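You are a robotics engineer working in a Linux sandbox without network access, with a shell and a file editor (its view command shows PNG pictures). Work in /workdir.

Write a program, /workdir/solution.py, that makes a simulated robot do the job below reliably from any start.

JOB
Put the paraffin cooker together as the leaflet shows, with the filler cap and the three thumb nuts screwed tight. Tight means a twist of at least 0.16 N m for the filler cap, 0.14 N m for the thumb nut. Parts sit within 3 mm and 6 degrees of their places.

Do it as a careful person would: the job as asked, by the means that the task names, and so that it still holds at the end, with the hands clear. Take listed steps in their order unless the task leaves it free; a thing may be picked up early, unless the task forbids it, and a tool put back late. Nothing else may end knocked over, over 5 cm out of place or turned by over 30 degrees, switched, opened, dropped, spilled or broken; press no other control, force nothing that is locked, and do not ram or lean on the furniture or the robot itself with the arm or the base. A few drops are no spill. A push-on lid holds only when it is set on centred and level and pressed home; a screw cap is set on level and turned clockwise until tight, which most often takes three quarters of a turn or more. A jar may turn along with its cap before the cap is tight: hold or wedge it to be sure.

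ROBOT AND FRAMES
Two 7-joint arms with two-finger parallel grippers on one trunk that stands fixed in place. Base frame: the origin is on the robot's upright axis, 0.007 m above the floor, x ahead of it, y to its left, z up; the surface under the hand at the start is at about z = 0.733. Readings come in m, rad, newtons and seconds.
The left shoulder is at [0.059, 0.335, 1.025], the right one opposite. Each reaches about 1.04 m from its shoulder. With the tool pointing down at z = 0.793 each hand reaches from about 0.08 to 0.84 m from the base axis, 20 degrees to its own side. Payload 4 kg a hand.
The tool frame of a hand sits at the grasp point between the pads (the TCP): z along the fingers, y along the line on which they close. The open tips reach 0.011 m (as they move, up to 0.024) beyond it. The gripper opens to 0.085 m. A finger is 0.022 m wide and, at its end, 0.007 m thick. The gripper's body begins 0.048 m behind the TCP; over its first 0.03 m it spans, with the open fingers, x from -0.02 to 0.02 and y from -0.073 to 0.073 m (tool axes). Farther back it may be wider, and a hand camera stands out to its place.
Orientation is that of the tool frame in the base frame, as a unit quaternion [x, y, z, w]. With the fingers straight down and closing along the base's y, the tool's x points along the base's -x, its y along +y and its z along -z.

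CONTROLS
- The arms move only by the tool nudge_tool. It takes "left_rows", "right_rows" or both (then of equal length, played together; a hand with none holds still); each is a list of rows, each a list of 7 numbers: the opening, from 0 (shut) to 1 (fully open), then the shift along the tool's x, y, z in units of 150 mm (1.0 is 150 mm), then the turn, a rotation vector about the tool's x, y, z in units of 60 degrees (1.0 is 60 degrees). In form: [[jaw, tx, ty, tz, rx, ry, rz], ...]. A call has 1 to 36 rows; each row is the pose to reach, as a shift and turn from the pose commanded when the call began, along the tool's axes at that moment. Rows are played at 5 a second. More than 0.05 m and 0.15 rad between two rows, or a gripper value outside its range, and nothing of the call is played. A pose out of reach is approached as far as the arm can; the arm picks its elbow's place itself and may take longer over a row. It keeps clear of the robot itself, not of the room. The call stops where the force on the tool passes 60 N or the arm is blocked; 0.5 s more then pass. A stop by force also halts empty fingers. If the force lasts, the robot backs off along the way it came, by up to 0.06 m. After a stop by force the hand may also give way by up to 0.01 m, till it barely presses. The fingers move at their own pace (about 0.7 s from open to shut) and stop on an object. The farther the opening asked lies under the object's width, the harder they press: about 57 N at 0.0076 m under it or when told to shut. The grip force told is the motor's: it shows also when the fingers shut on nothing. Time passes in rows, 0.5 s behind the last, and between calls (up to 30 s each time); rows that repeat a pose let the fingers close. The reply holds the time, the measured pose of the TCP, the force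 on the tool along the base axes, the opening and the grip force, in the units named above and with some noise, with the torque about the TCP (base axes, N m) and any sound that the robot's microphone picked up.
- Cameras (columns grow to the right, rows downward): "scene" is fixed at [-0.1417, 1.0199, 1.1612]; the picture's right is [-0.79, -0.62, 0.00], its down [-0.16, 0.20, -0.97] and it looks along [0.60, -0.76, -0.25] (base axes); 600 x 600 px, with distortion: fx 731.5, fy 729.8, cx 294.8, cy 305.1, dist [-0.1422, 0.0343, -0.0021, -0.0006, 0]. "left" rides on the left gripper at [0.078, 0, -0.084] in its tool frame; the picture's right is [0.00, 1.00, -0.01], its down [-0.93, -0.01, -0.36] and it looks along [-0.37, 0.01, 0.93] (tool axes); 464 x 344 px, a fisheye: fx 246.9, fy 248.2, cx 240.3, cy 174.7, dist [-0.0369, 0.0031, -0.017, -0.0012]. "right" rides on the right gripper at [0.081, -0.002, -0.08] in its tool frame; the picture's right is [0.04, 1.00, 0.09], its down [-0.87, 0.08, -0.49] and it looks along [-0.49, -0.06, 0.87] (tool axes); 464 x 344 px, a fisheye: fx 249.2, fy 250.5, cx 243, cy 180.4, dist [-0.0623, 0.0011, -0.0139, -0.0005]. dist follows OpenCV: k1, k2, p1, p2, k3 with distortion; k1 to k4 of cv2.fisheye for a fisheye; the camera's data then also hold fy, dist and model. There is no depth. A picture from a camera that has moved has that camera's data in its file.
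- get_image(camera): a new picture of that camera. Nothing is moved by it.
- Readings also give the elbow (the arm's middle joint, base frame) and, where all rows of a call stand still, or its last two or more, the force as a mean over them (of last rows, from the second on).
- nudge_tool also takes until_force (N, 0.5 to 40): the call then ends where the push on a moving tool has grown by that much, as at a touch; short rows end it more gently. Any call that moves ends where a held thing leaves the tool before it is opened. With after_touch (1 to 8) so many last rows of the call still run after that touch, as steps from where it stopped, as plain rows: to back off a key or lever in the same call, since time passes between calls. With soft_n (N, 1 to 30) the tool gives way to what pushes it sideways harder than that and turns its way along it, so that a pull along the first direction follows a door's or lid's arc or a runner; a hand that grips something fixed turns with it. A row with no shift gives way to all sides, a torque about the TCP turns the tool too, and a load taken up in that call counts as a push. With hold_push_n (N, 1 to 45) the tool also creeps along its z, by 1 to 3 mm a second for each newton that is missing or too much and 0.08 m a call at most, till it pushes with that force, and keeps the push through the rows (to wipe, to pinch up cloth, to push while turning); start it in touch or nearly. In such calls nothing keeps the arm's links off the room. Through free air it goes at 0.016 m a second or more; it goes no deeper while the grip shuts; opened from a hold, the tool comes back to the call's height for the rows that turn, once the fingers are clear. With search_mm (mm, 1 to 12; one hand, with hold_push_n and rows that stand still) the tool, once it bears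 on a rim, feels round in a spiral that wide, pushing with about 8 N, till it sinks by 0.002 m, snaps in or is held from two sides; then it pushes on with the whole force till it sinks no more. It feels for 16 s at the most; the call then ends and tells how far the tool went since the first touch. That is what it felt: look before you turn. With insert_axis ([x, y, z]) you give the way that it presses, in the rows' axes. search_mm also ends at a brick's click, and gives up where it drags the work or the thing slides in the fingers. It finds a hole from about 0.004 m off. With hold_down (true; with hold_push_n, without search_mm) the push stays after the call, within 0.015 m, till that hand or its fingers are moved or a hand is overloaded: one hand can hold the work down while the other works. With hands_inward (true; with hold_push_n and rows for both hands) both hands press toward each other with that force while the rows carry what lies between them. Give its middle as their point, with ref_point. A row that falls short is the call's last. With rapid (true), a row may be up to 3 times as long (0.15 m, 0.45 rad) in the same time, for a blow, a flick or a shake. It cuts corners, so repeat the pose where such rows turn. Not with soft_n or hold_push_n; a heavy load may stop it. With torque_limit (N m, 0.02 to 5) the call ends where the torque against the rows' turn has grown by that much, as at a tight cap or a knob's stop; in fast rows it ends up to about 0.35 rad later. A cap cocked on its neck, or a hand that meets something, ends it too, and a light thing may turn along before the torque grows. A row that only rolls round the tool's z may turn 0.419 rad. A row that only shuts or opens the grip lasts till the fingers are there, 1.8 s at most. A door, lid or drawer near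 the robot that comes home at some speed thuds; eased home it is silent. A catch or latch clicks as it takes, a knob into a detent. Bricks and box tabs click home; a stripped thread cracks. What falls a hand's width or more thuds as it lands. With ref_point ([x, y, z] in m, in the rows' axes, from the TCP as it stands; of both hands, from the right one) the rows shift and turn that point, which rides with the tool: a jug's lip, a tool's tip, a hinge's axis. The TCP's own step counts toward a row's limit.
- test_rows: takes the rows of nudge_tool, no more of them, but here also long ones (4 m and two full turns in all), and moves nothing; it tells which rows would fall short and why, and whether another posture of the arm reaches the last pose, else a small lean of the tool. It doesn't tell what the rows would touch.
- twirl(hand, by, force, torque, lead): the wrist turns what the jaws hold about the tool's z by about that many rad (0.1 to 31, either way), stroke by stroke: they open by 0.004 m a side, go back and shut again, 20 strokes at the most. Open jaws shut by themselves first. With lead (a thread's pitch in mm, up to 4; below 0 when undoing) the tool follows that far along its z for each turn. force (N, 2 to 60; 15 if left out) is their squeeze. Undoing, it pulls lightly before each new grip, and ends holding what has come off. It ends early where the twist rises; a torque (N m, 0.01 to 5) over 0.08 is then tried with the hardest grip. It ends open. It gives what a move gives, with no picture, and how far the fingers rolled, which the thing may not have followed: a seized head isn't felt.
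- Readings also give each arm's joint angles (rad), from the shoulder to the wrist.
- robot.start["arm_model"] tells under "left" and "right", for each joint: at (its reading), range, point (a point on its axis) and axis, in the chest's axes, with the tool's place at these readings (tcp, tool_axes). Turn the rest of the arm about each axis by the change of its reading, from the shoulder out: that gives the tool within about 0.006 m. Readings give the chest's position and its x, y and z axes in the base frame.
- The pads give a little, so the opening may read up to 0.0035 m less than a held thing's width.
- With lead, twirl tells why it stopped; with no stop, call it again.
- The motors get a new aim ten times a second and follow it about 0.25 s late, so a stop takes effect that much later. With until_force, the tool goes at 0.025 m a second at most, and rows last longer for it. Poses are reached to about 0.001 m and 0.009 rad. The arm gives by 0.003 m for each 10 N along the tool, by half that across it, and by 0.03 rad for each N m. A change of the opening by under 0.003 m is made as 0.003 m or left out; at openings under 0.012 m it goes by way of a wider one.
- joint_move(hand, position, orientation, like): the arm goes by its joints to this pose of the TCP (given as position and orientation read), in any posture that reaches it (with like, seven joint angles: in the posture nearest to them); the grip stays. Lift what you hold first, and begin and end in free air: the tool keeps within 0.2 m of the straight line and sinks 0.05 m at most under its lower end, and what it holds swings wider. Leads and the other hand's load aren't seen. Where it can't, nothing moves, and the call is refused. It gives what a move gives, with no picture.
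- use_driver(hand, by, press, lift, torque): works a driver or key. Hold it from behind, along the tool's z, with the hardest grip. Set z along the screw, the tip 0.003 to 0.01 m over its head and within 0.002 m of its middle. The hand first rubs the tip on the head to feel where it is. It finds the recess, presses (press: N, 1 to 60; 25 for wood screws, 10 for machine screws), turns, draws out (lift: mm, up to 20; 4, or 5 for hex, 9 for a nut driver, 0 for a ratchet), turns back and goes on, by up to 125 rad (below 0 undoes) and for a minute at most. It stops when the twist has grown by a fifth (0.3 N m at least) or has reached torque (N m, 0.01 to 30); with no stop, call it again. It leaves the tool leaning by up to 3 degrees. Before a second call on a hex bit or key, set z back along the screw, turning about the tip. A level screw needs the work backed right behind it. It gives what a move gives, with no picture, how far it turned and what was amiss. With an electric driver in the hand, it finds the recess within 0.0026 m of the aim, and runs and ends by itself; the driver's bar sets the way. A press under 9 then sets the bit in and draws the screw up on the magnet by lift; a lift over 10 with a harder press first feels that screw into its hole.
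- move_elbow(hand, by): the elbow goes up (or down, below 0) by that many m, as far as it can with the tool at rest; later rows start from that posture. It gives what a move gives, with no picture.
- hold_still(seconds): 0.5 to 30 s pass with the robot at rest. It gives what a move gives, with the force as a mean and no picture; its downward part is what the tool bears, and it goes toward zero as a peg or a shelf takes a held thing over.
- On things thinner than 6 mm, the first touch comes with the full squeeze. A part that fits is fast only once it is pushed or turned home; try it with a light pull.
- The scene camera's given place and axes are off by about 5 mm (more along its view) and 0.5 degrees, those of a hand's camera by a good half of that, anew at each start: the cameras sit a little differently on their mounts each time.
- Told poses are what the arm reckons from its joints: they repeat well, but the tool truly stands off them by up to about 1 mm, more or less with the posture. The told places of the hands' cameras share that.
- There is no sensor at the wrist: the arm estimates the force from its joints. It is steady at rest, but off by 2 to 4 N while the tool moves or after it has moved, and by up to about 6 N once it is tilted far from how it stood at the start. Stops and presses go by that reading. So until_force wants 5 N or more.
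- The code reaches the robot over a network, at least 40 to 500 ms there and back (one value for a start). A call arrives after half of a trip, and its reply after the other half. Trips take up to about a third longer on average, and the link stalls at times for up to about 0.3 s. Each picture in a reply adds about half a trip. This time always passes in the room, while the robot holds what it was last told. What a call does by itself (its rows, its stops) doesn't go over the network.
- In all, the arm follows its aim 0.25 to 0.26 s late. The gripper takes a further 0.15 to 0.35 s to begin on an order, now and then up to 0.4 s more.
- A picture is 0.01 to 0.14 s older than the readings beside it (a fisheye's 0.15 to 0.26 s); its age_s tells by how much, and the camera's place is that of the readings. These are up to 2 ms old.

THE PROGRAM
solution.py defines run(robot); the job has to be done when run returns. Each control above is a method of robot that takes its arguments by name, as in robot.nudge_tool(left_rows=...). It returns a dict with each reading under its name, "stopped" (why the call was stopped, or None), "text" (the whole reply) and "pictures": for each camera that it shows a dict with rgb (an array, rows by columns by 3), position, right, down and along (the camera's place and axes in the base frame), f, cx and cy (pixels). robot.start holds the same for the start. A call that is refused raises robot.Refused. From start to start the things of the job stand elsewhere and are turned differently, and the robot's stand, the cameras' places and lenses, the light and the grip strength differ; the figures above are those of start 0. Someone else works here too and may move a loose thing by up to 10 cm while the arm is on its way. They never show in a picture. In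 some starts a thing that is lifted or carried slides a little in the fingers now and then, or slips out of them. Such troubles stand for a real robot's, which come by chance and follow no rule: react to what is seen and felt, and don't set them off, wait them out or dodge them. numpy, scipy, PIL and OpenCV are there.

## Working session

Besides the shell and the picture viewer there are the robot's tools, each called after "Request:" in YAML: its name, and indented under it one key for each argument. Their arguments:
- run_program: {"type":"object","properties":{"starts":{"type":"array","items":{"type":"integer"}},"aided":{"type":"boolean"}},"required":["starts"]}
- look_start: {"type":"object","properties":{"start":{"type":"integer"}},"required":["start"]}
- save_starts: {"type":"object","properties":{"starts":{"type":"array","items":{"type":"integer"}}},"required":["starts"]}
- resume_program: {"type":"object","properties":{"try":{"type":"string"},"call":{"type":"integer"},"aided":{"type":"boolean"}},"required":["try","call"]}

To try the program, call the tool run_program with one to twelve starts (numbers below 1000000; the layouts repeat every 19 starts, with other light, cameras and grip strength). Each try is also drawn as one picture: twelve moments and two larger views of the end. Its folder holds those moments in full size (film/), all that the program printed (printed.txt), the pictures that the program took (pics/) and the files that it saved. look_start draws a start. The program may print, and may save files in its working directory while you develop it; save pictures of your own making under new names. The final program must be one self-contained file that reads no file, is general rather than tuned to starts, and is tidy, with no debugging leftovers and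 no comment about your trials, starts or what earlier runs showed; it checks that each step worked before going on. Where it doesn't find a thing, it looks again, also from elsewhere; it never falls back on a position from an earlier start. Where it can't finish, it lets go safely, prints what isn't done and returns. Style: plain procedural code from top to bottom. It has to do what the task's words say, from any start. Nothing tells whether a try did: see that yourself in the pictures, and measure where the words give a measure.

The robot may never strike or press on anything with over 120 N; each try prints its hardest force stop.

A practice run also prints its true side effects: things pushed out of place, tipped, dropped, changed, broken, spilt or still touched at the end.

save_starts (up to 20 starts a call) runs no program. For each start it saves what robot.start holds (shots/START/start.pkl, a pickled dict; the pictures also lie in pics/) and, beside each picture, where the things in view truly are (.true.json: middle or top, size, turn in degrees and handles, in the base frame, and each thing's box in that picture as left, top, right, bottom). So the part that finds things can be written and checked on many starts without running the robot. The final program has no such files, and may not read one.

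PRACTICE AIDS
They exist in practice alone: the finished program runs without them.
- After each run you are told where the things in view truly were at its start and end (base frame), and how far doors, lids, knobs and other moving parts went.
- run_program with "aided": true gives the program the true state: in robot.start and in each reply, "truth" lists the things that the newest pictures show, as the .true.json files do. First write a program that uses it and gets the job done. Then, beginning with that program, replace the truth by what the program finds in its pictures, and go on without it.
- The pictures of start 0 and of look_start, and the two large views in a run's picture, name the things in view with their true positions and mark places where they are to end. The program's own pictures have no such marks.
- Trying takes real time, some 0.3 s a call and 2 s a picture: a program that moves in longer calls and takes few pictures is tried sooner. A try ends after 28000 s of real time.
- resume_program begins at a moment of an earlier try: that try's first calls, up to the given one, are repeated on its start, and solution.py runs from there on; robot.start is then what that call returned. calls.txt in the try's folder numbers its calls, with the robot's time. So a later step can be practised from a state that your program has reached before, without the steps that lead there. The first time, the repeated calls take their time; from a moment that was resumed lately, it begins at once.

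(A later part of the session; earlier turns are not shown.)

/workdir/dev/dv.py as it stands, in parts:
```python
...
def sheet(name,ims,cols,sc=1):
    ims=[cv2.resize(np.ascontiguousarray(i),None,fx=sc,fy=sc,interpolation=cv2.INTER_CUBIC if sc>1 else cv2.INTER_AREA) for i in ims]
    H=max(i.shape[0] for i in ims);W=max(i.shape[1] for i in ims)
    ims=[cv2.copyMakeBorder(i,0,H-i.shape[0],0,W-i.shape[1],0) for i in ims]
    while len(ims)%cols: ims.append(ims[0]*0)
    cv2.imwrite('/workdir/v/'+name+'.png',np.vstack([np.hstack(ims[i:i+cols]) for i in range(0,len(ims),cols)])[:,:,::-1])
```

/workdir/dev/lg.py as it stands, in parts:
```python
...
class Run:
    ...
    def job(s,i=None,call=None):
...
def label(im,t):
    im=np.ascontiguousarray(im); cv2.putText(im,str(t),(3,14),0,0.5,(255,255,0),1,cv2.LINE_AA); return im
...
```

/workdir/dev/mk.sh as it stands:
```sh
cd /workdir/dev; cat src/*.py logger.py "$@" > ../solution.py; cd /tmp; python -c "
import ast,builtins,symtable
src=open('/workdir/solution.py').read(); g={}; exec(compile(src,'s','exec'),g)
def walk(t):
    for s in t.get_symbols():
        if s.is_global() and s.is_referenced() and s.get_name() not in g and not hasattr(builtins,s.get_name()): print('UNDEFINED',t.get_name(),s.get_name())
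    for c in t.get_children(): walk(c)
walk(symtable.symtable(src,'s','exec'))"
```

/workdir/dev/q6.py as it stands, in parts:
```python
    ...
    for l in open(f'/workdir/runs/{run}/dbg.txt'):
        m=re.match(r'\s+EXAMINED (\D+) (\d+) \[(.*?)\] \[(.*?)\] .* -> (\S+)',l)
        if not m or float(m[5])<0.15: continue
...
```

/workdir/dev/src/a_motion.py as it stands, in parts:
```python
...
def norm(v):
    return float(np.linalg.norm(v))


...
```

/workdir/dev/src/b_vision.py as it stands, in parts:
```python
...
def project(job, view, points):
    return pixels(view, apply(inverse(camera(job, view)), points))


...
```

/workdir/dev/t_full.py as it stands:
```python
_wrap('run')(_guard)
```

```bash
cd /workdir/runs && for s in 76 79 83 85; do echo "== $s"; grep -E "TROUBLE|EXAMINED|MISSING|DROPPED|NOLAY|WRONG|== (pick|screw)" 019_start$s/dbg.txt | grep -v "TROUBLE in [fs]" | sed -E 's/ +/ /g; s/\] \[[^]]*\] [0-9.]+ ->/]/; s/EXAMINED/EX/; s/DROPPED/DR/; s/== pick [0-9]+ [0-9]+ (left|right)/pick/' | cut -c1-100 | head -32 | tr '\n' ';'; echo; done
```

```text
== 76
pick nut lean 0.70;DR nut [0.456 0.576 0.746] [-0.11 -0.99 -0. ]; EX nut 49 [0.453 0.574 0.744] [-0.11 -0.99 -0.03] 0.61;pick nut lean 2.20;DR nut [0.624 0.456 0.771] [-0. -0.01 -1. ];pick cap lean 0.70;DR cap [ 0.769 -0.096 0.746] [-0.44 -0.9 -0.01]; EX cap 63 [ 0.766 -0.093 0.746] [-0.45 -0.89 0.03] 0.69;NOLAY cap;pick cap lean 0.55;DR cap [ 0.552 -0.457 0.746] [-0.59 -0.81 -0. ]; EX cap 72 [ 0.551 -0.456 0.746] [-0.6 -0.8 0.05] 0.76;pick cap lean 2.05;DR cap [ 0.576 -0.552 0.762] [ 0. -0.01 -1. ]; EX nut 120 [0.391 0.134 0.74 ] [ 0. -0. 1.] 0.86; EX nut 124 [0.629 0.457 0.74 ] [-0. -0. -1.] 0.82; EX nut 128 [0.463 0.092 0.74 ] [ 0. -0. 1.] 0.83; EX cap 132 [ 0.575 -0.553 0.74 ] [-0. 0. -1.] 0.89;pick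 cap lean 2.20; EX nut 180 [0.391 0.134 0.739] [ 0. -0. 1.] 0.81; EX nut 184 [0.629 0.457 0.74 ] [-0. -0. -1.] 0.81; EX cap 188 [ 0.529 -0.445 0.74 ] [-0. -0. -1.] 0.90; EX nut 192 [0.463 0.092 0.74 ] [0. 0. 1.] 0.76;pick cap lean 2.60;pick cap lean 1.20;== screw 504 208 cap cap;pick nut lean 0.30;pick nut lean 0.00;pick nut lean 2.20;pick nut lean 1.20;
== 79
pick nut lean 0.70;DR nut [0.624 0.48 0.759] [-0.6 -0.8 -0. ]; EX nut 49 [0.623 0.48 0.756] [-0.56 -0.83 -0.01] 0.66;pick nut lean 1.90;DR nut [0.672 0.408 0.785] [ 0. -0.01 -1. ];pick cap lean 0.80;DR cap [0.576 0.456 0.759] [ 0.64 -0.77 0. ]; EX cap 63 [0.575 0.455 0.759] [ 0.64 -0.77 0. ] 0.87;pick cap lean 2.60;DR cap [0.576 0.384 0.775] [-0.01 -0.01 -1. ]; EX nut 111 [0.668 0.407 0.752] [ 0. -0. -1.] 0.90; EX nut 115 [0.591 0.305 0.752] [ 0. -0. 1.] 0.90; EX nut 119 [0.481 0.022 0.752] [0. 0. 1.] 0.95; EX cap 123 [0.576 0.385 0.753] [ 0. -0. -1.] 1.03;pick cap lean 2.45;pick cap lean 1.20;== screw 341 139 cap cap;pick nut lean 0.00;pick nut lean 0.60;pick nut lean 2.20;pick nut lean 1.35;
== 83
pick nut lean 0.70;DR nut [ 0.624 -0.479 0.748] [-0.45 -0.9 -0. ]; EX nut 49 [ 0.624 -0.478 0.746] [-0.43 -0.9 -0.02] 0.60;pick nut lean 2.20;DR nut [ 0.647 -0.432 0.775] [ 0. -0. -1.];pick cap lean 0.55;DR cap [ 0.576 -0.553 0.749] [-0.53 -0.85 -0. ]; EX cap 63 [ 0.577 -0.552 0.749] [-0.53 -0.84 0.07] 0.73;pick cap lean 2.30;DR cap [ 0.432 -0.576 0.765] [-0. 0.01 -1. ]; EX nut 111 [0.62 0.107 0.743] [ 0. -0. 1.] 0.75; EX nut 115 [ 0.684 -0.433 0.743] [ 0. -0. 1.] 0.82; EX cap 119 [ 0.432 -0.578 0.744] [ 0. 0. -1.] 0.97; EX nut 123 [0.603 0.323 0.743] [0. 0. 1.] 0.77;pick cap lean 2.60;pick cap lean 1.20;== screw 348 139 cap cap;pick nut lean 0.00;pick nut lean 0.45;pick nut lean 0.45;
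== 85
pick nut lean 0.70;TROUBLE in pick the nut is no longer where it was;TROUBLE the nut is no longer where it was; EX nut 48 [0.636 0.051 0.757] [0.87 0.5 0. ] 0.00;pick nut lean 1.90;TROUBLE in pick the nut is no longer where it was;TROUBLE the nut is no longer where it was;pick nut lean 1.55;TROUBLE in pick the nut is no longer where it was;TROUBLE the nut is no longer where it was; EX nut 58 [0.632 0.049 0.769] [-0.94 -0.34 0. ] 0.00;WRONGWAY;pick nut lean 1.90;TROUBLE in pick the nut is no longer where it was;TROUBLE the nut is no longer where it was;pick nut lean 1.85;TROUBLE in pick the nut is no longer where it was;TROUBLE the nut is no longer where it was; EX nut 68 [0.632 0.052 0.77 ] [0.94 0.34 0. ] 0.00;pick nut lean 1.90;TROUBLE in pick the nut is no longer where it was;TROUBLE the nut is no longer where it was;pick cap lean 0.70;DR cap [ 0.721 -0.001 0.748] [ 0.11 -0.99 -0.01]; EX cap 80 [0.722 0.001 0.747] [ 0.09 -1. -0.01] 0.68;pick cap lean 2.30;DR cap [0.384 0.432 0.762] [-0. -0. -1.]; EX nut 128 [0.433 0.133 0.741] [ 0. -0. 1.] 0.90; EX cap 132 [0.386 0.433 0.741] [-0. 0. -1.] 1.00; EX nut 136 [0.315 0.114 0.741] [ 0. -0. 1.] 0.93; EX nut 140 [ 0.665 -0.016 0.741] [0. 0. 1.] 0.83;pick cap lean 2.45;
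```

```bash
cd /workdir/dev && export OMP_NUM_THREADS=1 && cat > q11.py <<'E'
from lg import *
ims=[]
for run,c,i in [('019_start83',(0.684,-0.433,0.743),115),('019_start79',(0.668,0.407,0.752),111)]:
    R=Run(run); job=R.job(i); c=np.array(c)
    for v in map(R.view,(i,i+2)):
        p=project(job,v,c[None])[0].astype(int); h=int(5/norm(v.told[:3,3]-c)); im=np.pad(v.rgb,((h,h),(h,h),(0,0)))[p[1]:p[1]+2*h,p[0]:p[0]+2*h]
        ims.append(label(cv2.resize(im,(180,180),interpolation=cv2.INTER_CUBIC),f'{run[-2:]} {v.n}'))
sheet('a',ims,4)
E
python q11.py; cp -r src src_019; sh mk.sh t_full.py
```

```text
(no output)
```

Request:
run_program:
  starts: [95,96,97,99,100,101,102,103,104,106,110,113]
  aided: true

```text
start 95: the program ran to its end; ended at 2276 s after 954 calls; force stops 0; side effects: none; picture: runs/020_start95/film.png
truly, at the start (base frame, m): paraffin cooker tank middle [0.644, 0.046, 0.814], turned 7.0 degrees; wick middle [0.64, -0.202, 0.752], turned -90.0 degrees; wick middle [0.626, -0.405, 0.752], turned 96.0 degrees; wick middle [0.573, -0.392, 0.752], turned -31.0 degrees; wick middle [0.61, -0.171, 0.752], turned -165.0 degrees; wick middle [0.422, -0.112, 0.752], turned 111.0 degrees; wick middle [0.658, -0.331, 0.752], turned 21.0 degrees; narrow burner sleeve middle [0.48, -0.101, 0.772], turned -88.0 degrees; wide burner sleeve middle [0.878, -0.129, 0.772], turned 108.0 degrees; cooker chimney middle [0.757, -0.386, 0.774], turned -166.0 degrees; flame spreader middle [0.616, -0.25, 0.745], turned -117.0 degrees; pot stand middle [0.607, 0.298, 0.746], turned 171.0 degrees; spacer middle [0.42, 0.342, 0.787], turned -1.0 degrees; spacer middle [0.424, 0.284, 0.787], turned 26.0 degrees; spacer middle [0.459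, 0.254, 0.787], turned 61.0 degrees; filler cap middle [0.466, -0.026, 0.74], turned -142.0 degrees
truly, at the end (base frame, m): paraffin cooker tank middle [0.639, 0.049, 0.814], turned 93.0 degrees; wick middle [0.669, 0.069, 0.813], turned -156.0 degrees; narrow burner sleeve middle [0.639, 0.049, 0.83], turned 25.0 degrees; wide burner sleeve middle [0.639, 0.049, 0.83], turned 161.0 degrees; cooker chimney middle [0.64, 0.05, 0.831], turned -41.0 degrees; flame spreader middle [0.639, 0.05, 0.873], turned 46.0 degrees; pot stand middle [0.64, 0.047, 0.889], turned -147.0 degrees; spacer middle [0.676, 0.123, 0.833], turned 131.0 degrees; spacer middle [0.685, -0.021, 0.833], turned 149.0 degrees; spacer middle [0.556, 0.045, 0.833], turned 112.0 degrees; filler cap middle [0.721, 0.054, 0.798], turned -81.0 degrees; thumb nut middle [0.685, -0.02, 0.89], turned 61.0 degrees; thumb nut middle [0.556, 0.044, 0.89], turned 10.0 degrees; thumb nut middle [0.677, 0.123, 0.889], turned 178.0 degrees
Trouble: the right arm did not get where it should.

start 96: the program ran to its end; ended at 2342 s after 1156 calls; force stops 0; side effects: none; picture: runs/020_start96/film.png
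truly, at the start (base frame, m): paraffin cooker tank middle [0.543, -0.066, 0.836], turned 163.0 degrees; wick middle [0.306, -0.111, 0.77], turned 169.0 degrees; wick middle [0.38, -0.145, 0.77], turned 2.0 degrees; wick middle [0.544, -0.349, 0.77], turned 155.0 degrees; wick middle [0.298, -0.198, 0.77], turned -21.0 degrees; wick middle [0.459, -0.517, 0.77], turned 67.0 degrees; wick middle [0.505, -0.567, 0.77], turned -135.0 degrees; narrow burner sleeve middle [0.459, -0.298, 0.791], turned -68.0 degrees; wide burner sleeve middle [0.629, -0.561, 0.791], turned -24.0 degrees; cooker chimney middle [0.706, -0.343, 0.792], turned 88.0 degrees; flame spreader middle [0.461, -0.392, 0.762], turned 23.0 degrees; pot stand middle [0.698, 0.188, 0.764], turned 153.0 degrees; spacer middle [0.363, 0.235, 0.806], turned 63.0 degrees; spacer middle [0.362, 0.194, 0.806], turned 125.0 degrees; spacer middle [0.374, 0.149, 0.806], turned -169.0 degrees; filler cap middle [0.643, -0.452, 0.757], turned 58.0 degrees
truly, at the end (base frame, m): paraffin cooker tank middle [0.54, -0.063, 0.836], turned 160.0 degrees; narrow burner sleeve middle [0.54, -0.063, 0.852], turned -68.0 degrees; wide burner sleeve middle [0.54, -0.063, 0.852], turned 16.0 degrees; cooker chimney middle [0.54, -0.063, 0.853], turned 128.0 degrees; flame spreader middle [0.541, -0.063, 0.898], turned 63.0 degrees; pot stand middle [0.54, -0.066, 0.914], turned 160.0 degrees; spacer middle [0.627, -0.048, 0.855], turned 21.0 degrees; spacer middle [0.51, -0.146, 0.855], turned 87.0 degrees; spacer middle [0.484, 0.004, 0.855], turned -159.0 degrees; filler cap middle [0.57, 0.018, 0.818], turned -37.0 degrees; thumb nut middle [0.627, -0.048, 0.915], turned -52.0 degrees; thumb nut middle [0.483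, 0.005, 0.915], turned -91.0 degrees; thumb nut middle [0.51, -0.146, 0.915], turned -168.0 degrees; wick rack middle [0.339, -0.367, 0.762], turned -72.0 degrees
Trouble: the right arm did not get where it should.
Trouble: the right arm did not get where it should.
Trouble: the right arm did not get where it should.

start 97: the program ran to its end; ended at 1723 s after 801 calls; force stops 0; side effects: none; picture: runs/020_start97/film.png
truly, at the start (base frame, m): paraffin cooker tank middle [0.567, -0.024, 0.832], turned -118.0 degrees; wick middle [0.37, -0.136, 0.767], turned 109.0 degrees; wick middle [0.339, -0.359, 0.767], turned 96.0 degrees; wick middle [0.342, -0.272, 0.767], turned -107.0 degrees; wick middle [0.502, -0.163, 0.767], turned 9.0 degrees; wick middle [0.362, -0.193, 0.767], turned -116.0 degrees; wick middle [0.484, -0.283, 0.767], turned -67.0 degrees; narrow burner sleeve middle [0.758, -0.327, 0.788], turned 155.0 degrees; wide burner sleeve middle [0.57, -0.445, 0.788], turned 117.0 degrees; cooker chimney middle [0.774, -0.191, 0.789], turned 64.0 degrees; flame spreader middle [0.651, -0.35, 0.76], turned -4.0 degrees; pot stand middle [0.679, 0.405, 0.761], turned -73.0 degrees; spacer middle [0.537, 0.33, 0.803], turned -76.0 degrees; spacer middle [0.542, 0.282, 0.803], turned 82.0 degrees; spacer middle [0.508, 0.264, 0.803], turned -68.0 degrees; filler cap middle [0.387, -0.423, 0.755], turned 20.0 degrees
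truly, at the end (base frame, m): paraffin cooker tank middle [0.568, -0.02, 0.832], turned -124.0 degrees; narrow burner sleeve middle [0.568, -0.021, 0.847], turned 161.0 degrees; wide burner sleeve middle [0.568, -0.021, 0.847], turned 163.0 degrees; cooker chimney middle [0.568, -0.02, 0.849], turned 71.0 degrees; flame spreader middle [0.568, -0.02, 0.893], turned 62.0 degrees; pot stand middle [0.57, -0.021, 0.909], turned -124.0 degrees; spacer middle [0.64, -0.068, 0.851], turned -49.0 degrees; spacer middle [0.574, 0.066, 0.851], turned 17.0 degrees; spacer middle [0.49, -0.058, 0.851], turned -91.0 degrees; filler cap middle [0.498, 0.027, 0.815], turned -109.0 degrees; thumb nut middle [0.64, -0.068, 0.91], turned -1.0 degrees; thumb nut middle [0.491, -0.058, 0.91], turned 65.0 degrees; thumb nut middle [0.574, 0.066, 0.91], turned 120.0 degrees

start 99: the program ran to its end; ended at 2346 s after 1094 calls; force stops 0; side effects: none; picture: runs/020_start99/film.png
truly, at the start (base frame, m): paraffin cooker tank middle [0.708, 0.06, 0.817], turned -89.0 degrees; wick middle [0.704, -0.244, 0.752], turned 96.0 degrees; wick middle [0.65, -0.21, 0.752], turned 118.0 degrees; wick middle [0.488, 0.129, 0.752], turned -73.0 degrees; wick middle [0.687, -0.067, 0.752], turned 72.0 degrees; wick middle [0.631, -0.119, 0.752], turned -18.0 degrees; wick middle [0.634, -0.274, 0.752], turned 98.0 degrees; narrow burner sleeve middle [0.537, 0.029, 0.773], turned 96.0 degrees; wide burner sleeve middle [0.818, -0.163, 0.773], turned 127.0 degrees; cooker chimney middle [0.826, -0.392, 0.774], turned -137.0 degrees; flame spreader middle [0.703, -0.356, 0.744], turned -143.0 degrees; pot stand middle [0.648, 0.466, 0.746], turned -156.0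 degrees; spacer middle [0.5, 0.408, 0.788], turned -129.0 degrees; spacer middle [0.5, 0.371, 0.788], turned -33.0 degrees; spacer middle [0.509, 0.316, 0.788], turned -118.0 degrees; filler cap middle [0.684, -0.162, 0.739], turned -59.0 degrees
truly, at the end (base frame, m): paraffin cooker tank middle [0.698, 0.047, 0.817], turned -62.0 degrees; wick middle [0.717, 0.013, 0.815], turned -25.0 degrees; wick middle [0.66, 0.047, 0.815], turned 50.0 degrees; wick middle [0.679, 0.014, 0.815], turned -30.0 degrees; wick middle [0.68, 0.08, 0.815], turned -135.0 degrees; narrow burner sleeve middle [0.699, 0.047, 0.833], turned 54.0 degrees; wide burner sleeve middle [0.699, 0.046, 0.833], turned 123.0 degrees; cooker chimney middle [0.699, 0.046, 0.835], turned -98.0 degrees; flame spreader middle [0.698, 0.046, 0.879], turned -165.0 degrees; pot stand middle [0.698, 0.044, 0.895], turned 178.0 degrees; spacer middle [0.623, 0.093, 0.836], turned 179.0 degrees; spacer middle [0.776, 0.088, 0.836], turned -75.0 degrees; spacer middle [0.696, -0.041, 0.836], turned -110.0 degrees; filler cap middle [0.623, 0.006, 0.8], turned -151.0 degrees; thumb nut middle [0.624, 0.093, 0.896], turned 43.0 degrees; thumb nut middle [0.695, -0.041, 0.896], turned -159.0 degrees
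Trouble: the fingers met something on the cooker.
Trouble: the fingers did not close on the nut.

start 100: the program ran to its end; ended at 3282 s after 1681 calls; force stops 0; side effects: none; picture: runs/020_start100/film.png
truly, at the start (base frame, m): paraffin cooker tank middle [0.669, 0.074, 0.827], turned -94.0 degrees; wick middle [0.818, 0.036, 0.764], turned -28.0 degrees; wick middle [0.623, -0.34, 0.764], turned -70.0 degrees; wick middle [0.579, -0.317, 0.764], turned 59.0 degrees; wick middle [0.695, -0.12, 0.764], turned 76.0 degrees; wick middle [0.469, 0.016, 0.764], turned 170.0 degrees; wick middle [0.471, -0.243, 0.764], turned 11.0 degrees; narrow burner sleeve middle [0.625, -0.066, 0.784], turned -2.0 degrees; wide burner sleeve middle [0.805, -0.099, 0.784], turned 166.0 degrees; cooker chimney middle [0.898, -0.317, 0.786], turned -167.0 degrees; flame spreader middle [0.643, -0.235, 0.756], turned 35.0 degrees; pot stand middle [0.683, 0.306, 0.758], turned 180.0 degrees; spacer middle [0.475, 0.48, 0.799], turned 142.0 degrees; spacer middle [0.486, 0.435, 0.799], turned 17.0 degrees; spacer middle [0.483, 0.376, 0.799], turned 174.0 degrees; filler cap middle [0.617, -0.144, 0.752], turned 61.0 degrees
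truly, at the end (base frame, m): paraffin cooker tank middle [0.665, 0.089, 0.827], turned -38.0 degrees; wick middle [0.636, 0.111, 0.825], turned -105.0 degrees; wick middle [0.66, 0.053, 0.825], turned -159.0 degrees; wick middle [0.694, 0.067, 0.825], turned -8.0 degrees; narrow burner sleeve middle [0.665, 0.09, 0.842], turned 30.0 degrees; wide burner sleeve middle [0.666, 0.089, 0.842], turned 169.0 degrees; cooker chimney middle [0.665, 0.09, 0.844], turned -125.0 degrees; flame spreader middle [0.666, 0.09, 0.887], turned 17.0 degrees; pot stand middle [0.663, 0.09, 0.903], turned 82.0 degrees; spacer middle [0.581, 0.101, 0.846], turned 126.0 degrees; spacer middle [0.718, 0.156, 0.846], turned -31.0 degrees; spacer middle [0.697, 0.01, 0.846], turned 46.0 degrees; filler cap middle [0.614, 0.024, 0.81], turned -93.0 degrees; thumb nut middle [0.697, 0.011, 0.903], turned 18.0 degrees; thumb nut middle [0.718, 0.156, 0.903], turned 86.0 degrees; thumb nut middle [0.582, 0.101, 0.903], turned 41.0 degrees
Trouble: the narrow sleeve is no longer where it was.
Trouble: the fingers did not close on the nut.
Trouble: the fingers did not close on the nut.
Trouble: the nut does not sit in its place.
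Trouble: the nut does not go into its place.

start 101: the program ran to its end; ended at 3320 s after 1826 calls; force stops 0; side effects: none; picture: runs/020_start101/film.png
truly, at the start (base frame, m): paraffin cooker tank middle [0.663, -0.068, 0.829], turned 83.0 degrees; wick middle [0.518, -0.481, 0.762], turned 177.0 degrees; wick middle [0.42, -0.097, 0.762], turned -98.0 degrees; wick middle [0.505, -0.377, 0.762], turned -3.0 degrees; wick middle [0.747, -0.221, 0.762], turned -79.0 degrees; wick middle [0.529, -0.171, 0.762], turned -23.0 degrees; wick middle [0.362, -0.291, 0.762], turned 47.0 degrees; narrow burner sleeve middle [0.521, 0.057, 0.784], turned -53.0 degrees; wide burner sleeve middle [0.597, -0.502, 0.784], turned -31.0 degrees; cooker chimney middle [0.684, -0.314, 0.785], turned -19.0 degrees; flame spreader middle [0.545, -0.286, 0.754], turned -19.0 degrees; pot stand middle [0.708, 0.171, 0.756], turned 92.0 degrees; spacer middle [0.582, 0.392, 0.799], turned -132.0 degrees; spacer middle [0.547, 0.347, 0.799], turned -125.0 degrees; spacer middle [0.542, 0.289, 0.799], turned -136.0 degrees; filler cap middle [0.355, -0.337, 0.749], turned -111.0 degrees
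truly, at the end (base frame, m): paraffin cooker tank middle [0.671, -0.056, 0.829], turned 143.0 degrees; narrow burner sleeve middle [0.671, -0.056, 0.845], turned -10.0 degrees; wide burner sleeve middle [0.671, -0.056, 0.845], turned 42.0 degrees; cooker chimney middle [0.67, -0.056, 0.847], turned 32.0 degrees; flame spreader middle [0.671, -0.057, 0.893], turned 53.0 degrees; pot stand middle [0.67, -0.058, 0.909], turned 143.0 degrees; spacer middle [0.617, -0.127, 0.849], turned -127.0 degrees; spacer middle [0.76, -0.067, 0.849], turned -94.0 degrees; spacer middle [0.636, 0.027, 0.849], turned -90.0 degrees; filler cap middle [0.724, 0.014, 0.811], turned 159.0 degrees; thumb nut middle [0.617, -0.127, 0.91], turned -174.0 degrees; thumb nut middle [0.636, 0.027, 0.91], turned 133.0 degrees; thumb nut middle [0.615, 0.375, 0.749], turned 28.0 degrees
Trouble: the fingers did not close on the nut.
Trouble: the fingers did not close on the nut.
Trouble: the fingers did not close on the nut.
Trouble: the fingers met something beside the nut.
Trouble: the fingers met something beside the nut.
Trouble: the fingers met something beside the nut.
Trouble: the fingers met something beside the nut.
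Trouble: the fingers met something beside the nut.
Trouble: the fingers met something beside the nut.
Trouble: the fingers met something beside the nut.
Trouble: the fingers met something beside the nut.
Trouble: the fingers met something beside the nut.
Stopped: trying again did not help. Not done: nut

start 102: the program ran to its end; ended at 3578 s after 1553 calls; force stops 0; side effects: none; picture: runs/020_start102/film.png
truly, at the start (base frame, m): paraffin cooker tank middle [0.711, -0.044, 0.818], turned -106.0 degrees; wick middle [0.557, -0.359, 0.755], turned -70.0 degrees; wick middle [0.58, -0.192, 0.755], turned 179.0 degrees; wick middle [0.553, -0.003, 0.755], turned 69.0 degrees; wick middle [0.712, -0.416, 0.755], turned 153.0 degrees; wick middle [0.452, -0.511, 0.755], turned -141.0 degrees; wick middle [0.543, -0.178, 0.755], turned 129.0 degrees; narrow burner sleeve middle [0.48, -0.074, 0.775], turned -132.0 degrees; wide burner sleeve middle [0.811, -0.464, 0.775], turned 65.0 degrees; cooker chimney middle [0.795, -0.247, 0.777], turned 168.0 degrees; flame spreader middle [0.672, -0.206, 0.748], turned -59.0 degrees; pot stand middle [0.775, 0.199, 0.749], turned -31.0 degrees; spacer middle [0.569, 0.272, 0.79], turned 0.0 degrees; spacer middle [0.565, 0.228, 0.79], turned 158.0 degrees; spacer middle [0.542, 0.199, 0.79], turned 136.0 degrees; filler cap middle [0.628, -0.271, 0.743], turned 177.0 degrees
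truly, at the end (base frame, m): paraffin cooker tank middle [0.707, -0.041, 0.818], turned 165.0 degrees; wick middle [0.732, -0.015, 0.816], turned 66.0 degrees; wick middle [0.716, -0.077, 0.816], turned 175.0 degrees; wick middle [0.742, -0.05, 0.816], turned 161.0 degrees; wick middle [0.681, -0.067, 0.816], turned 124.0 degrees; narrow burner sleeve middle [0.707, -0.042, 0.833], turned 93.0 degrees; wide burner sleeve middle [0.707, -0.041, 0.833], turned 30.0 degrees; cooker chimney middle [0.707, -0.042, 0.835], turned 136.0 degrees; flame spreader middle [0.707, -0.042, 0.878], turned -143.0 degrees; pot stand middle [0.71, -0.041, 0.893], turned -75.0 degrees; spacer middle [0.789, -0.019, 0.837], turned -60.0 degrees; spacer middle [0.686, -0.123, 0.837], turned 15.0 degrees; spacer middle [0.647, 0.018, 0.836], turned 43.0 degrees; filler cap middle [0.728, 0.038, 0.801], turned -151.0 degrees; thumb nut middle [0.788, -0.019, 0.894], turned 16.0 degrees; thumb nut middle [0.647, 0.018, 0.894], turned 170.0 degrees
Trouble: the wick slipped out of the fingers.
Trouble: the right arm did not get where it should.
Trouble: the nut is not screwed home.

start 103: the program ran to its end; ended at 1840 s after 845 calls; force stops 0; side effects: none; picture: runs/020_start103/film.png
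truly, at the start (base frame, m): paraffin cooker tank middle [0.616, -0.162, 0.835], turned -86.0 degrees; wick middle [0.477, -0.295, 0.768], turned -172.0 degrees; wick middle [0.455, -0.154, 0.768], turned 177.0 degrees; wick middle [0.534, -0.49, 0.768], turned -86.0 degrees; wick middle [0.383, -0.596, 0.768], turned 127.0 degrees; wick middle [0.414, -0.566, 0.768], turned -131.0 degrees; wick middle [0.382, -0.234, 0.768], turned 146.0 degrees; narrow burner sleeve middle [0.789, -0.266, 0.789], turned 177.0 degrees; wide burner sleeve middle [0.639, -0.54, 0.789], turned -75.0 degrees; cooker chimney middle [0.604, -0.367, 0.791], turned 94.0 degrees; flame spreader middle [0.477, -0.434, 0.76], turned -116.0 degrees; pot stand middle [0.731, 0.175, 0.762], turned 86.0 degrees; spacer middle [0.533, 0.237, 0.805], turned 64.0 degrees; spacer middle [0.54, 0.189, 0.805], turned 0.0 degrees; spacer middle [0.518, 0.16, 0.805], turned -162.0 degrees; filler cap middle [0.501, 0.036, 0.767], turned 170.0 degrees
truly, at the end (base frame, m): paraffin cooker tank middle [0.611, -0.164, 0.835], turned -86.0 degrees; wick middle [0.576, -0.147, 0.832], turned -108.0 degrees; wick middle [0.579, -0.186, 0.832], turned -171.0 degrees; wick middle [0.614, -0.203, 0.832], turned -83.0 degrees; wick middle [0.608, -0.125, 0.832], turned -179.0 degrees; narrow burner sleeve middle [0.611, -0.164, 0.851], turned -159.0 degrees; wide burner sleeve middle [0.611, -0.163, 0.851], turned -62.0 degrees; cooker chimney middle [0.61, -0.164, 0.852], turned 109.0 degrees; flame spreader middle [0.611, -0.164, 0.898], turned -92.0 degrees; pot stand middle [0.609, -0.166, 0.914], turned 154.0 degrees; spacer middle [0.56, -0.09, 0.854], turned 28.0 degrees; spacer middle [0.7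, -0.158, 0.854], turned -66.0 degrees; spacer middle [0.571, -0.244, 0.854], turned -168.0 degrees; filler cap middle [0.524, -0.17, 0.817], turned -81.0 degrees; thumb nut middle [0.572, -0.244, 0.915], turned 136.0 degrees; thumb nut middle [0.7, -0.158, 0.915], turned 50.0 degrees

start 104: the program ran to its end; ended at 2814 s after 1597 calls; force stops 0; side effects: none; picture: runs/020_start104/film.png
truly, at the start (base frame, m): paraffin cooker tank middle [0.472, -0.017, 0.821], turned -8.0 degrees; wick middle [0.295, -0.15, 0.754], turned -103.0 degrees; wick middle [0.3, -0.005, 0.754], turned -91.0 degrees; wick middle [0.462, -0.397, 0.754], turned -161.0 degrees; wick middle [0.555, -0.529, 0.754], turned 83.0 degrees; wick middle [0.477, -0.222, 0.754], turned -41.0 degrees; wick middle [0.297, -0.232, 0.754], turned 146.0 degrees; narrow burner sleeve middle [0.4, -0.551, 0.775], turned -169.0 degrees; wide burner sleeve middle [0.62, -0.446, 0.775], turned -13.0 degrees; cooker chimney middle [0.64, -0.232, 0.777], turned 86.0 degrees; flame spreader middle [0.502, -0.318, 0.746], turned -89.0 degrees; pot stand middle [0.551, 0.304, 0.747], turned 171.0 degrees; spacer middle [0.332, 0.324, 0.791], turned 10.0 degrees; spacer middle [0.316, 0.282, 0.791], turned -51.0 degrees; spacer middle [0.348, 0.23, 0.791], turned -173.0 degrees; filler cap middle [0.416, -0.218, 0.741], turned -14.0 degrees
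truly, at the end (base frame, m): paraffin cooker tank middle [0.471, -0.018, 0.821], turned -12.0 degrees; narrow burner sleeve middle [0.471, -0.018, 0.837], turned -120.0 degrees; wide burner sleeve middle [0.471, -0.018, 0.837], turned 15.0 degrees; cooker chimney middle [0.471, -0.019, 0.839], turned 114.0 degrees; flame spreader middle [0.471, -0.018, 0.884], turned -52.0 degrees; pot stand middle [0.469, -0.019, 0.901], turned 108.0 degrees; spacer middle [0.49, 0.069, 0.841], turned -93.0 degrees; spacer middle [0.385, -0.046, 0.841], turned -100.0 degrees; spacer middle [0.538, -0.078, 0.841], turned 95.0 degrees; filler cap middle [0.453, -0.104, 0.803], turned -125.0 degrees; thumb nut middle [0.385, -0.046, 0.902], turned 159.0 degrees; thumb nut middle [0.537, -0.078, 0.902], turned -161.0 degrees; thumb nut middle [0.489, 0.069, 0.902], turned 24.0 degrees; wick rack middle [0.361, -0.315, 0.758], turned -87.0 degrees
Trouble: the fingers met something beside the nut.
Trouble: the fingers met something beside the nut.
Trouble: the fingers met something beside the nut.
Trouble: the fingers met something beside the nut.
Trouble: the left arm did not get where it should.
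Trouble: the left arm did not get where it should.
Trouble: the left arm did not get where it should.
Trouble: the left arm did not get where it should.
Trouble: the left arm did not get where it should.

start 106: the program ran to its end; ended at 404 s after 209 calls; force stops 0; side effects: none; picture: runs/020_start106/film.png
truly, at the start (base frame, m): paraffin cooker tank middle [0.575, 0.194, 0.825], turned 24.0 degrees; wick middle [0.445, 0.013, 0.758], turned -140.0 degrees; wick middle [0.513, 0.01, 0.758], turned -101.0 degrees; wick middle [0.493, 0.044, 0.758], turned -158.0 degrees; wick middle [0.398, -0.239, 0.744], turned -171.0 degrees; wick middle [0.459, -0.059, 0.758], turned 134.0 degrees; wick middle [0.61, -0.259, 0.758], turned 94.0 degrees; narrow burner sleeve middle [0.64, -0.033, 0.779], turned 46.0 degrees; wide burner sleeve middle [0.765, 0.056, 0.779], turned 76.0 degrees; cooker chimney middle [0.7, -0.132, 0.781], turned -72.0 degrees; flame spreader middle [0.385, 0.189, 0.75], turned -177.0 degrees; pot stand middle [0.553, 0.497, 0.752], turned -103.0 degrees; spacer middle [0.302, 0.527, 0.795], turned 30.0 degrees; spacer middle [0.317, 0.478, 0.795], turned 157.0 degrees; spacer middle [0.327, 0.445, 0.795], turned 136.0 degrees; filler cap middle [0.716, -0.266, 0.745], turned 170.0 degrees
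truly, at the end (base frame, m): paraffin cooker tank middle [0.574, 0.193, 0.825], turned 23.0 degrees; wick middle [0.445, 0.013, 0.758], turned -140.0 degrees; wick middle [0.513, 0.01, 0.758], turned -101.0 degrees; wick middle [0.493, 0.044, 0.758], turned -158.0 degrees; wick middle [0.398, -0.239, 0.744], turned -171.0 degrees; wick middle [0.459, -0.059, 0.758], turned 134.0 degrees; wick middle [0.61, -0.259, 0.758], turned 94.0 degrees; narrow burner sleeve middle [0.64, -0.033, 0.779], turned 46.0 degrees; wide burner sleeve middle [0.765, 0.056, 0.779], turned 76.0 degrees; cooker chimney middle [0.7, -0.132, 0.781], turned -72.0 degrees; flame spreader middle [0.385, 0.189, 0.75], turned -177.0 degrees; pot stand middle [0.553, 0.497, 0.752], turned -103.0 degrees; spacer middle [0.302, 0.527, 0.795], turned 30.0 degrees; spacer middle [0.317, 0.478, 0.795], turned 157.0 degrees; spacer middle [0.327, 0.445, 0.795], turned 136.0 degrees; filler cap middle [0.608, 0.113, 0.807], turned 51.0 degrees
Trouble: the right arm did not get where it should.
Trouble: the right arm did not get where it should.
Trouble: the right arm did not get where it should.
Trouble: the right arm did not get where it should.
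Trouble: the right arm did not get where it should.
Trouble: the right arm did not get where it should.
Stopped: trying again did not help. Not done: wick, wick, wick, wick, wick, wick, narrow sleeve, wide sleeve, chimney, spreader, spacer, spacer, spacer, stand, nut, nut, nut
Trouble: the right arm did not get where it should.
Trouble: the right arm did not get where it should.
Trouble: the right arm did not get where it should.
Trouble: the right arm did not get where it should.
Trouble: the right arm did not get where it should.
Trouble: the right arm did not get where it should.

start 110: the program ran to its end; ended at 2155 s after 965 calls; force stops 0; side effects: none; picture: runs/020_start110/film.png
truly, at the start (base frame, m): paraffin cooker tank middle [0.611, -0.024, 0.826], turned -91.0 degrees; wick middle [0.553, -0.351, 0.762], turned -170.0 degrees; wick middle [0.488, -0.327, 0.762], turned -90.0 degrees; wick middle [0.442, -0.321, 0.762], turned -31.0 degrees; wick middle [0.658, -0.345, 0.762], turned -110.0 degrees; wick middle [0.519, -0.335, 0.762], turned 104.0 degrees; wick middle [0.386, -0.075, 0.762], turned -141.0 degrees; narrow burner sleeve middle [0.498, -0.217, 0.783], turned -55.0 degrees; wide burner sleeve middle [0.635, -0.413, 0.783], turned -96.0 degrees; cooker chimney middle [0.621, -0.262, 0.784], turned 85.0 degrees; flame spreader middle [0.386, -0.476, 0.755], turned 166.0 degrees; pot stand middle [0.718, 0.324, 0.756], turned 4.0 degrees; spacer middle [0.534, 0.366, 0.798], turned -42.0 degrees; spacer middle [0.528, 0.334, 0.798], turned 48.0 degrees; spacer middle [0.503, 0.318, 0.798], turned -81.0 degrees; filler cap middle [0.738, -0.334, 0.75], turned 93.0 degrees
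truly, at the end (base frame, m): paraffin cooker tank middle [0.615, -0.019, 0.826], turned -128.0 degrees; wick middle [0.652, -0.024, 0.824], turned -178.0 degrees; wick middle [0.638, 0.01, 0.824], turned 61.0 degrees; wick middle [0.601, 0.015, 0.824], turned 171.0 degrees; wick middle [0.578, -0.014, 0.824], turned -139.0 degrees; narrow burner sleeve middle [0.615, -0.019, 0.842], turned -44.0 degrees; wide burner sleeve middle [0.616, -0.019, 0.842], turned 5.0 degrees; cooker chimney middle [0.615, -0.018, 0.844], turned 97.0 degrees; flame spreader middle [0.615, -0.019, 0.888], turned -142.0 degrees; pot stand middle [0.616, -0.017, 0.903], turned -8.0 degrees; spacer middle [0.683, -0.073, 0.845], turned -62.0 degrees; spacer middle [0.536, -0.051, 0.845], turned -124.0 degrees; filler cap middle [0.549, 0.033, 0.809], turned -150.0 degrees; thumb nut middle [0.535, -0.051, 0.904], turned -96.0 degrees; thumb nut middle [0.628, 0.066, 0.904], turned 129.0 degrees; thumb nut middle [0.683, -0.073, 0.904], turned -44.0 degrees
Trouble: the fingers did not close on the nut.

start 113: the program ran to its end; ended at 1933 s after 994 calls; force stops 0; side effects: none; picture: runs/020_start113/film.png
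truly, at the start (base frame, m): paraffin cooker tank middle [0.465, 0.171, 0.826], turned 109.0 degrees; wick middle [0.299, 0.367, 0.763], turned 110.0 degrees; wick middle [0.541, -0.289, 0.763], turned -54.0 degrees; wick middle [0.639, -0.081, 0.763], turned 7.0 degrees; wick middle [0.545, -0.165, 0.763], turned 26.0 degrees; wick middle [0.74, -0.15, 0.763], turned 8.0 degrees; wick middle [0.601, -0.194, 0.763], turned 66.0 degrees; narrow burner sleeve middle [0.484, 0.02, 0.783], turned -88.0 degrees; wide burner sleeve middle [0.767, -0.061, 0.783], turned -158.0 degrees; cooker chimney middle [0.73, 0.119, 0.784], turned -76.0 degrees; flame spreader middle [0.563, -0.001, 0.755], turned 43.0 degrees; pot stand middle [0.495, 0.551, 0.757], turned 15.0 degrees; spacer middle [0.317, 0.529, 0.797], turned -125.0 degrees; spacer middle [0.315, 0.493, 0.797], turned 129.0 degrees; spacer middle [0.332, 0.466, 0.797], turned -101.0 degrees; filler cap middle [0.654, -0.155, 0.751], turned 169.0 degrees
truly, at the end (base frame, m): paraffin cooker tank middle [0.463, 0.173, 0.826], turned 107.0 degrees; wick middle [0.488, 0.2, 0.824], turned 44.0 degrees; narrow burner sleeve middle [0.463, 0.173, 0.841], turned -71.0 degrees; wide burner sleeve middle [0.463, 0.172, 0.841], turned -140.0 degrees; cooker chimney middle [0.463, 0.175, 0.842], turned -28.0 degrees; flame spreader middle [0.463, 0.173, 0.885], turned 40.0 degrees; pot stand middle [0.463, 0.175, 0.9], turned -13.0 degrees; spacer middle [0.482, 0.255, 0.844], turned -148.0 degrees; spacer middle [0.523, 0.115, 0.844], turned 55.0 degrees; spacer middle [0.382, 0.149, 0.844], turned -52.0 degrees; filler cap middle [0.541, 0.197, 0.809], turned 10.0 degrees; thumb nut middle [0.382, 0.149,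 0.901], turned -138.0 degrees; thumb nut middle [0.482, 0.255, 0.901], turned 39.0 degrees; thumb nut middle [0.524, 0.116, 0.901], turned 120.0 degrees; peg board middle [0.344, 0.425, 0.759], turned -73.0 degrees
Trouble: the fingers met something beside the nut.
Trouble: the right arm did not get where it should.
```

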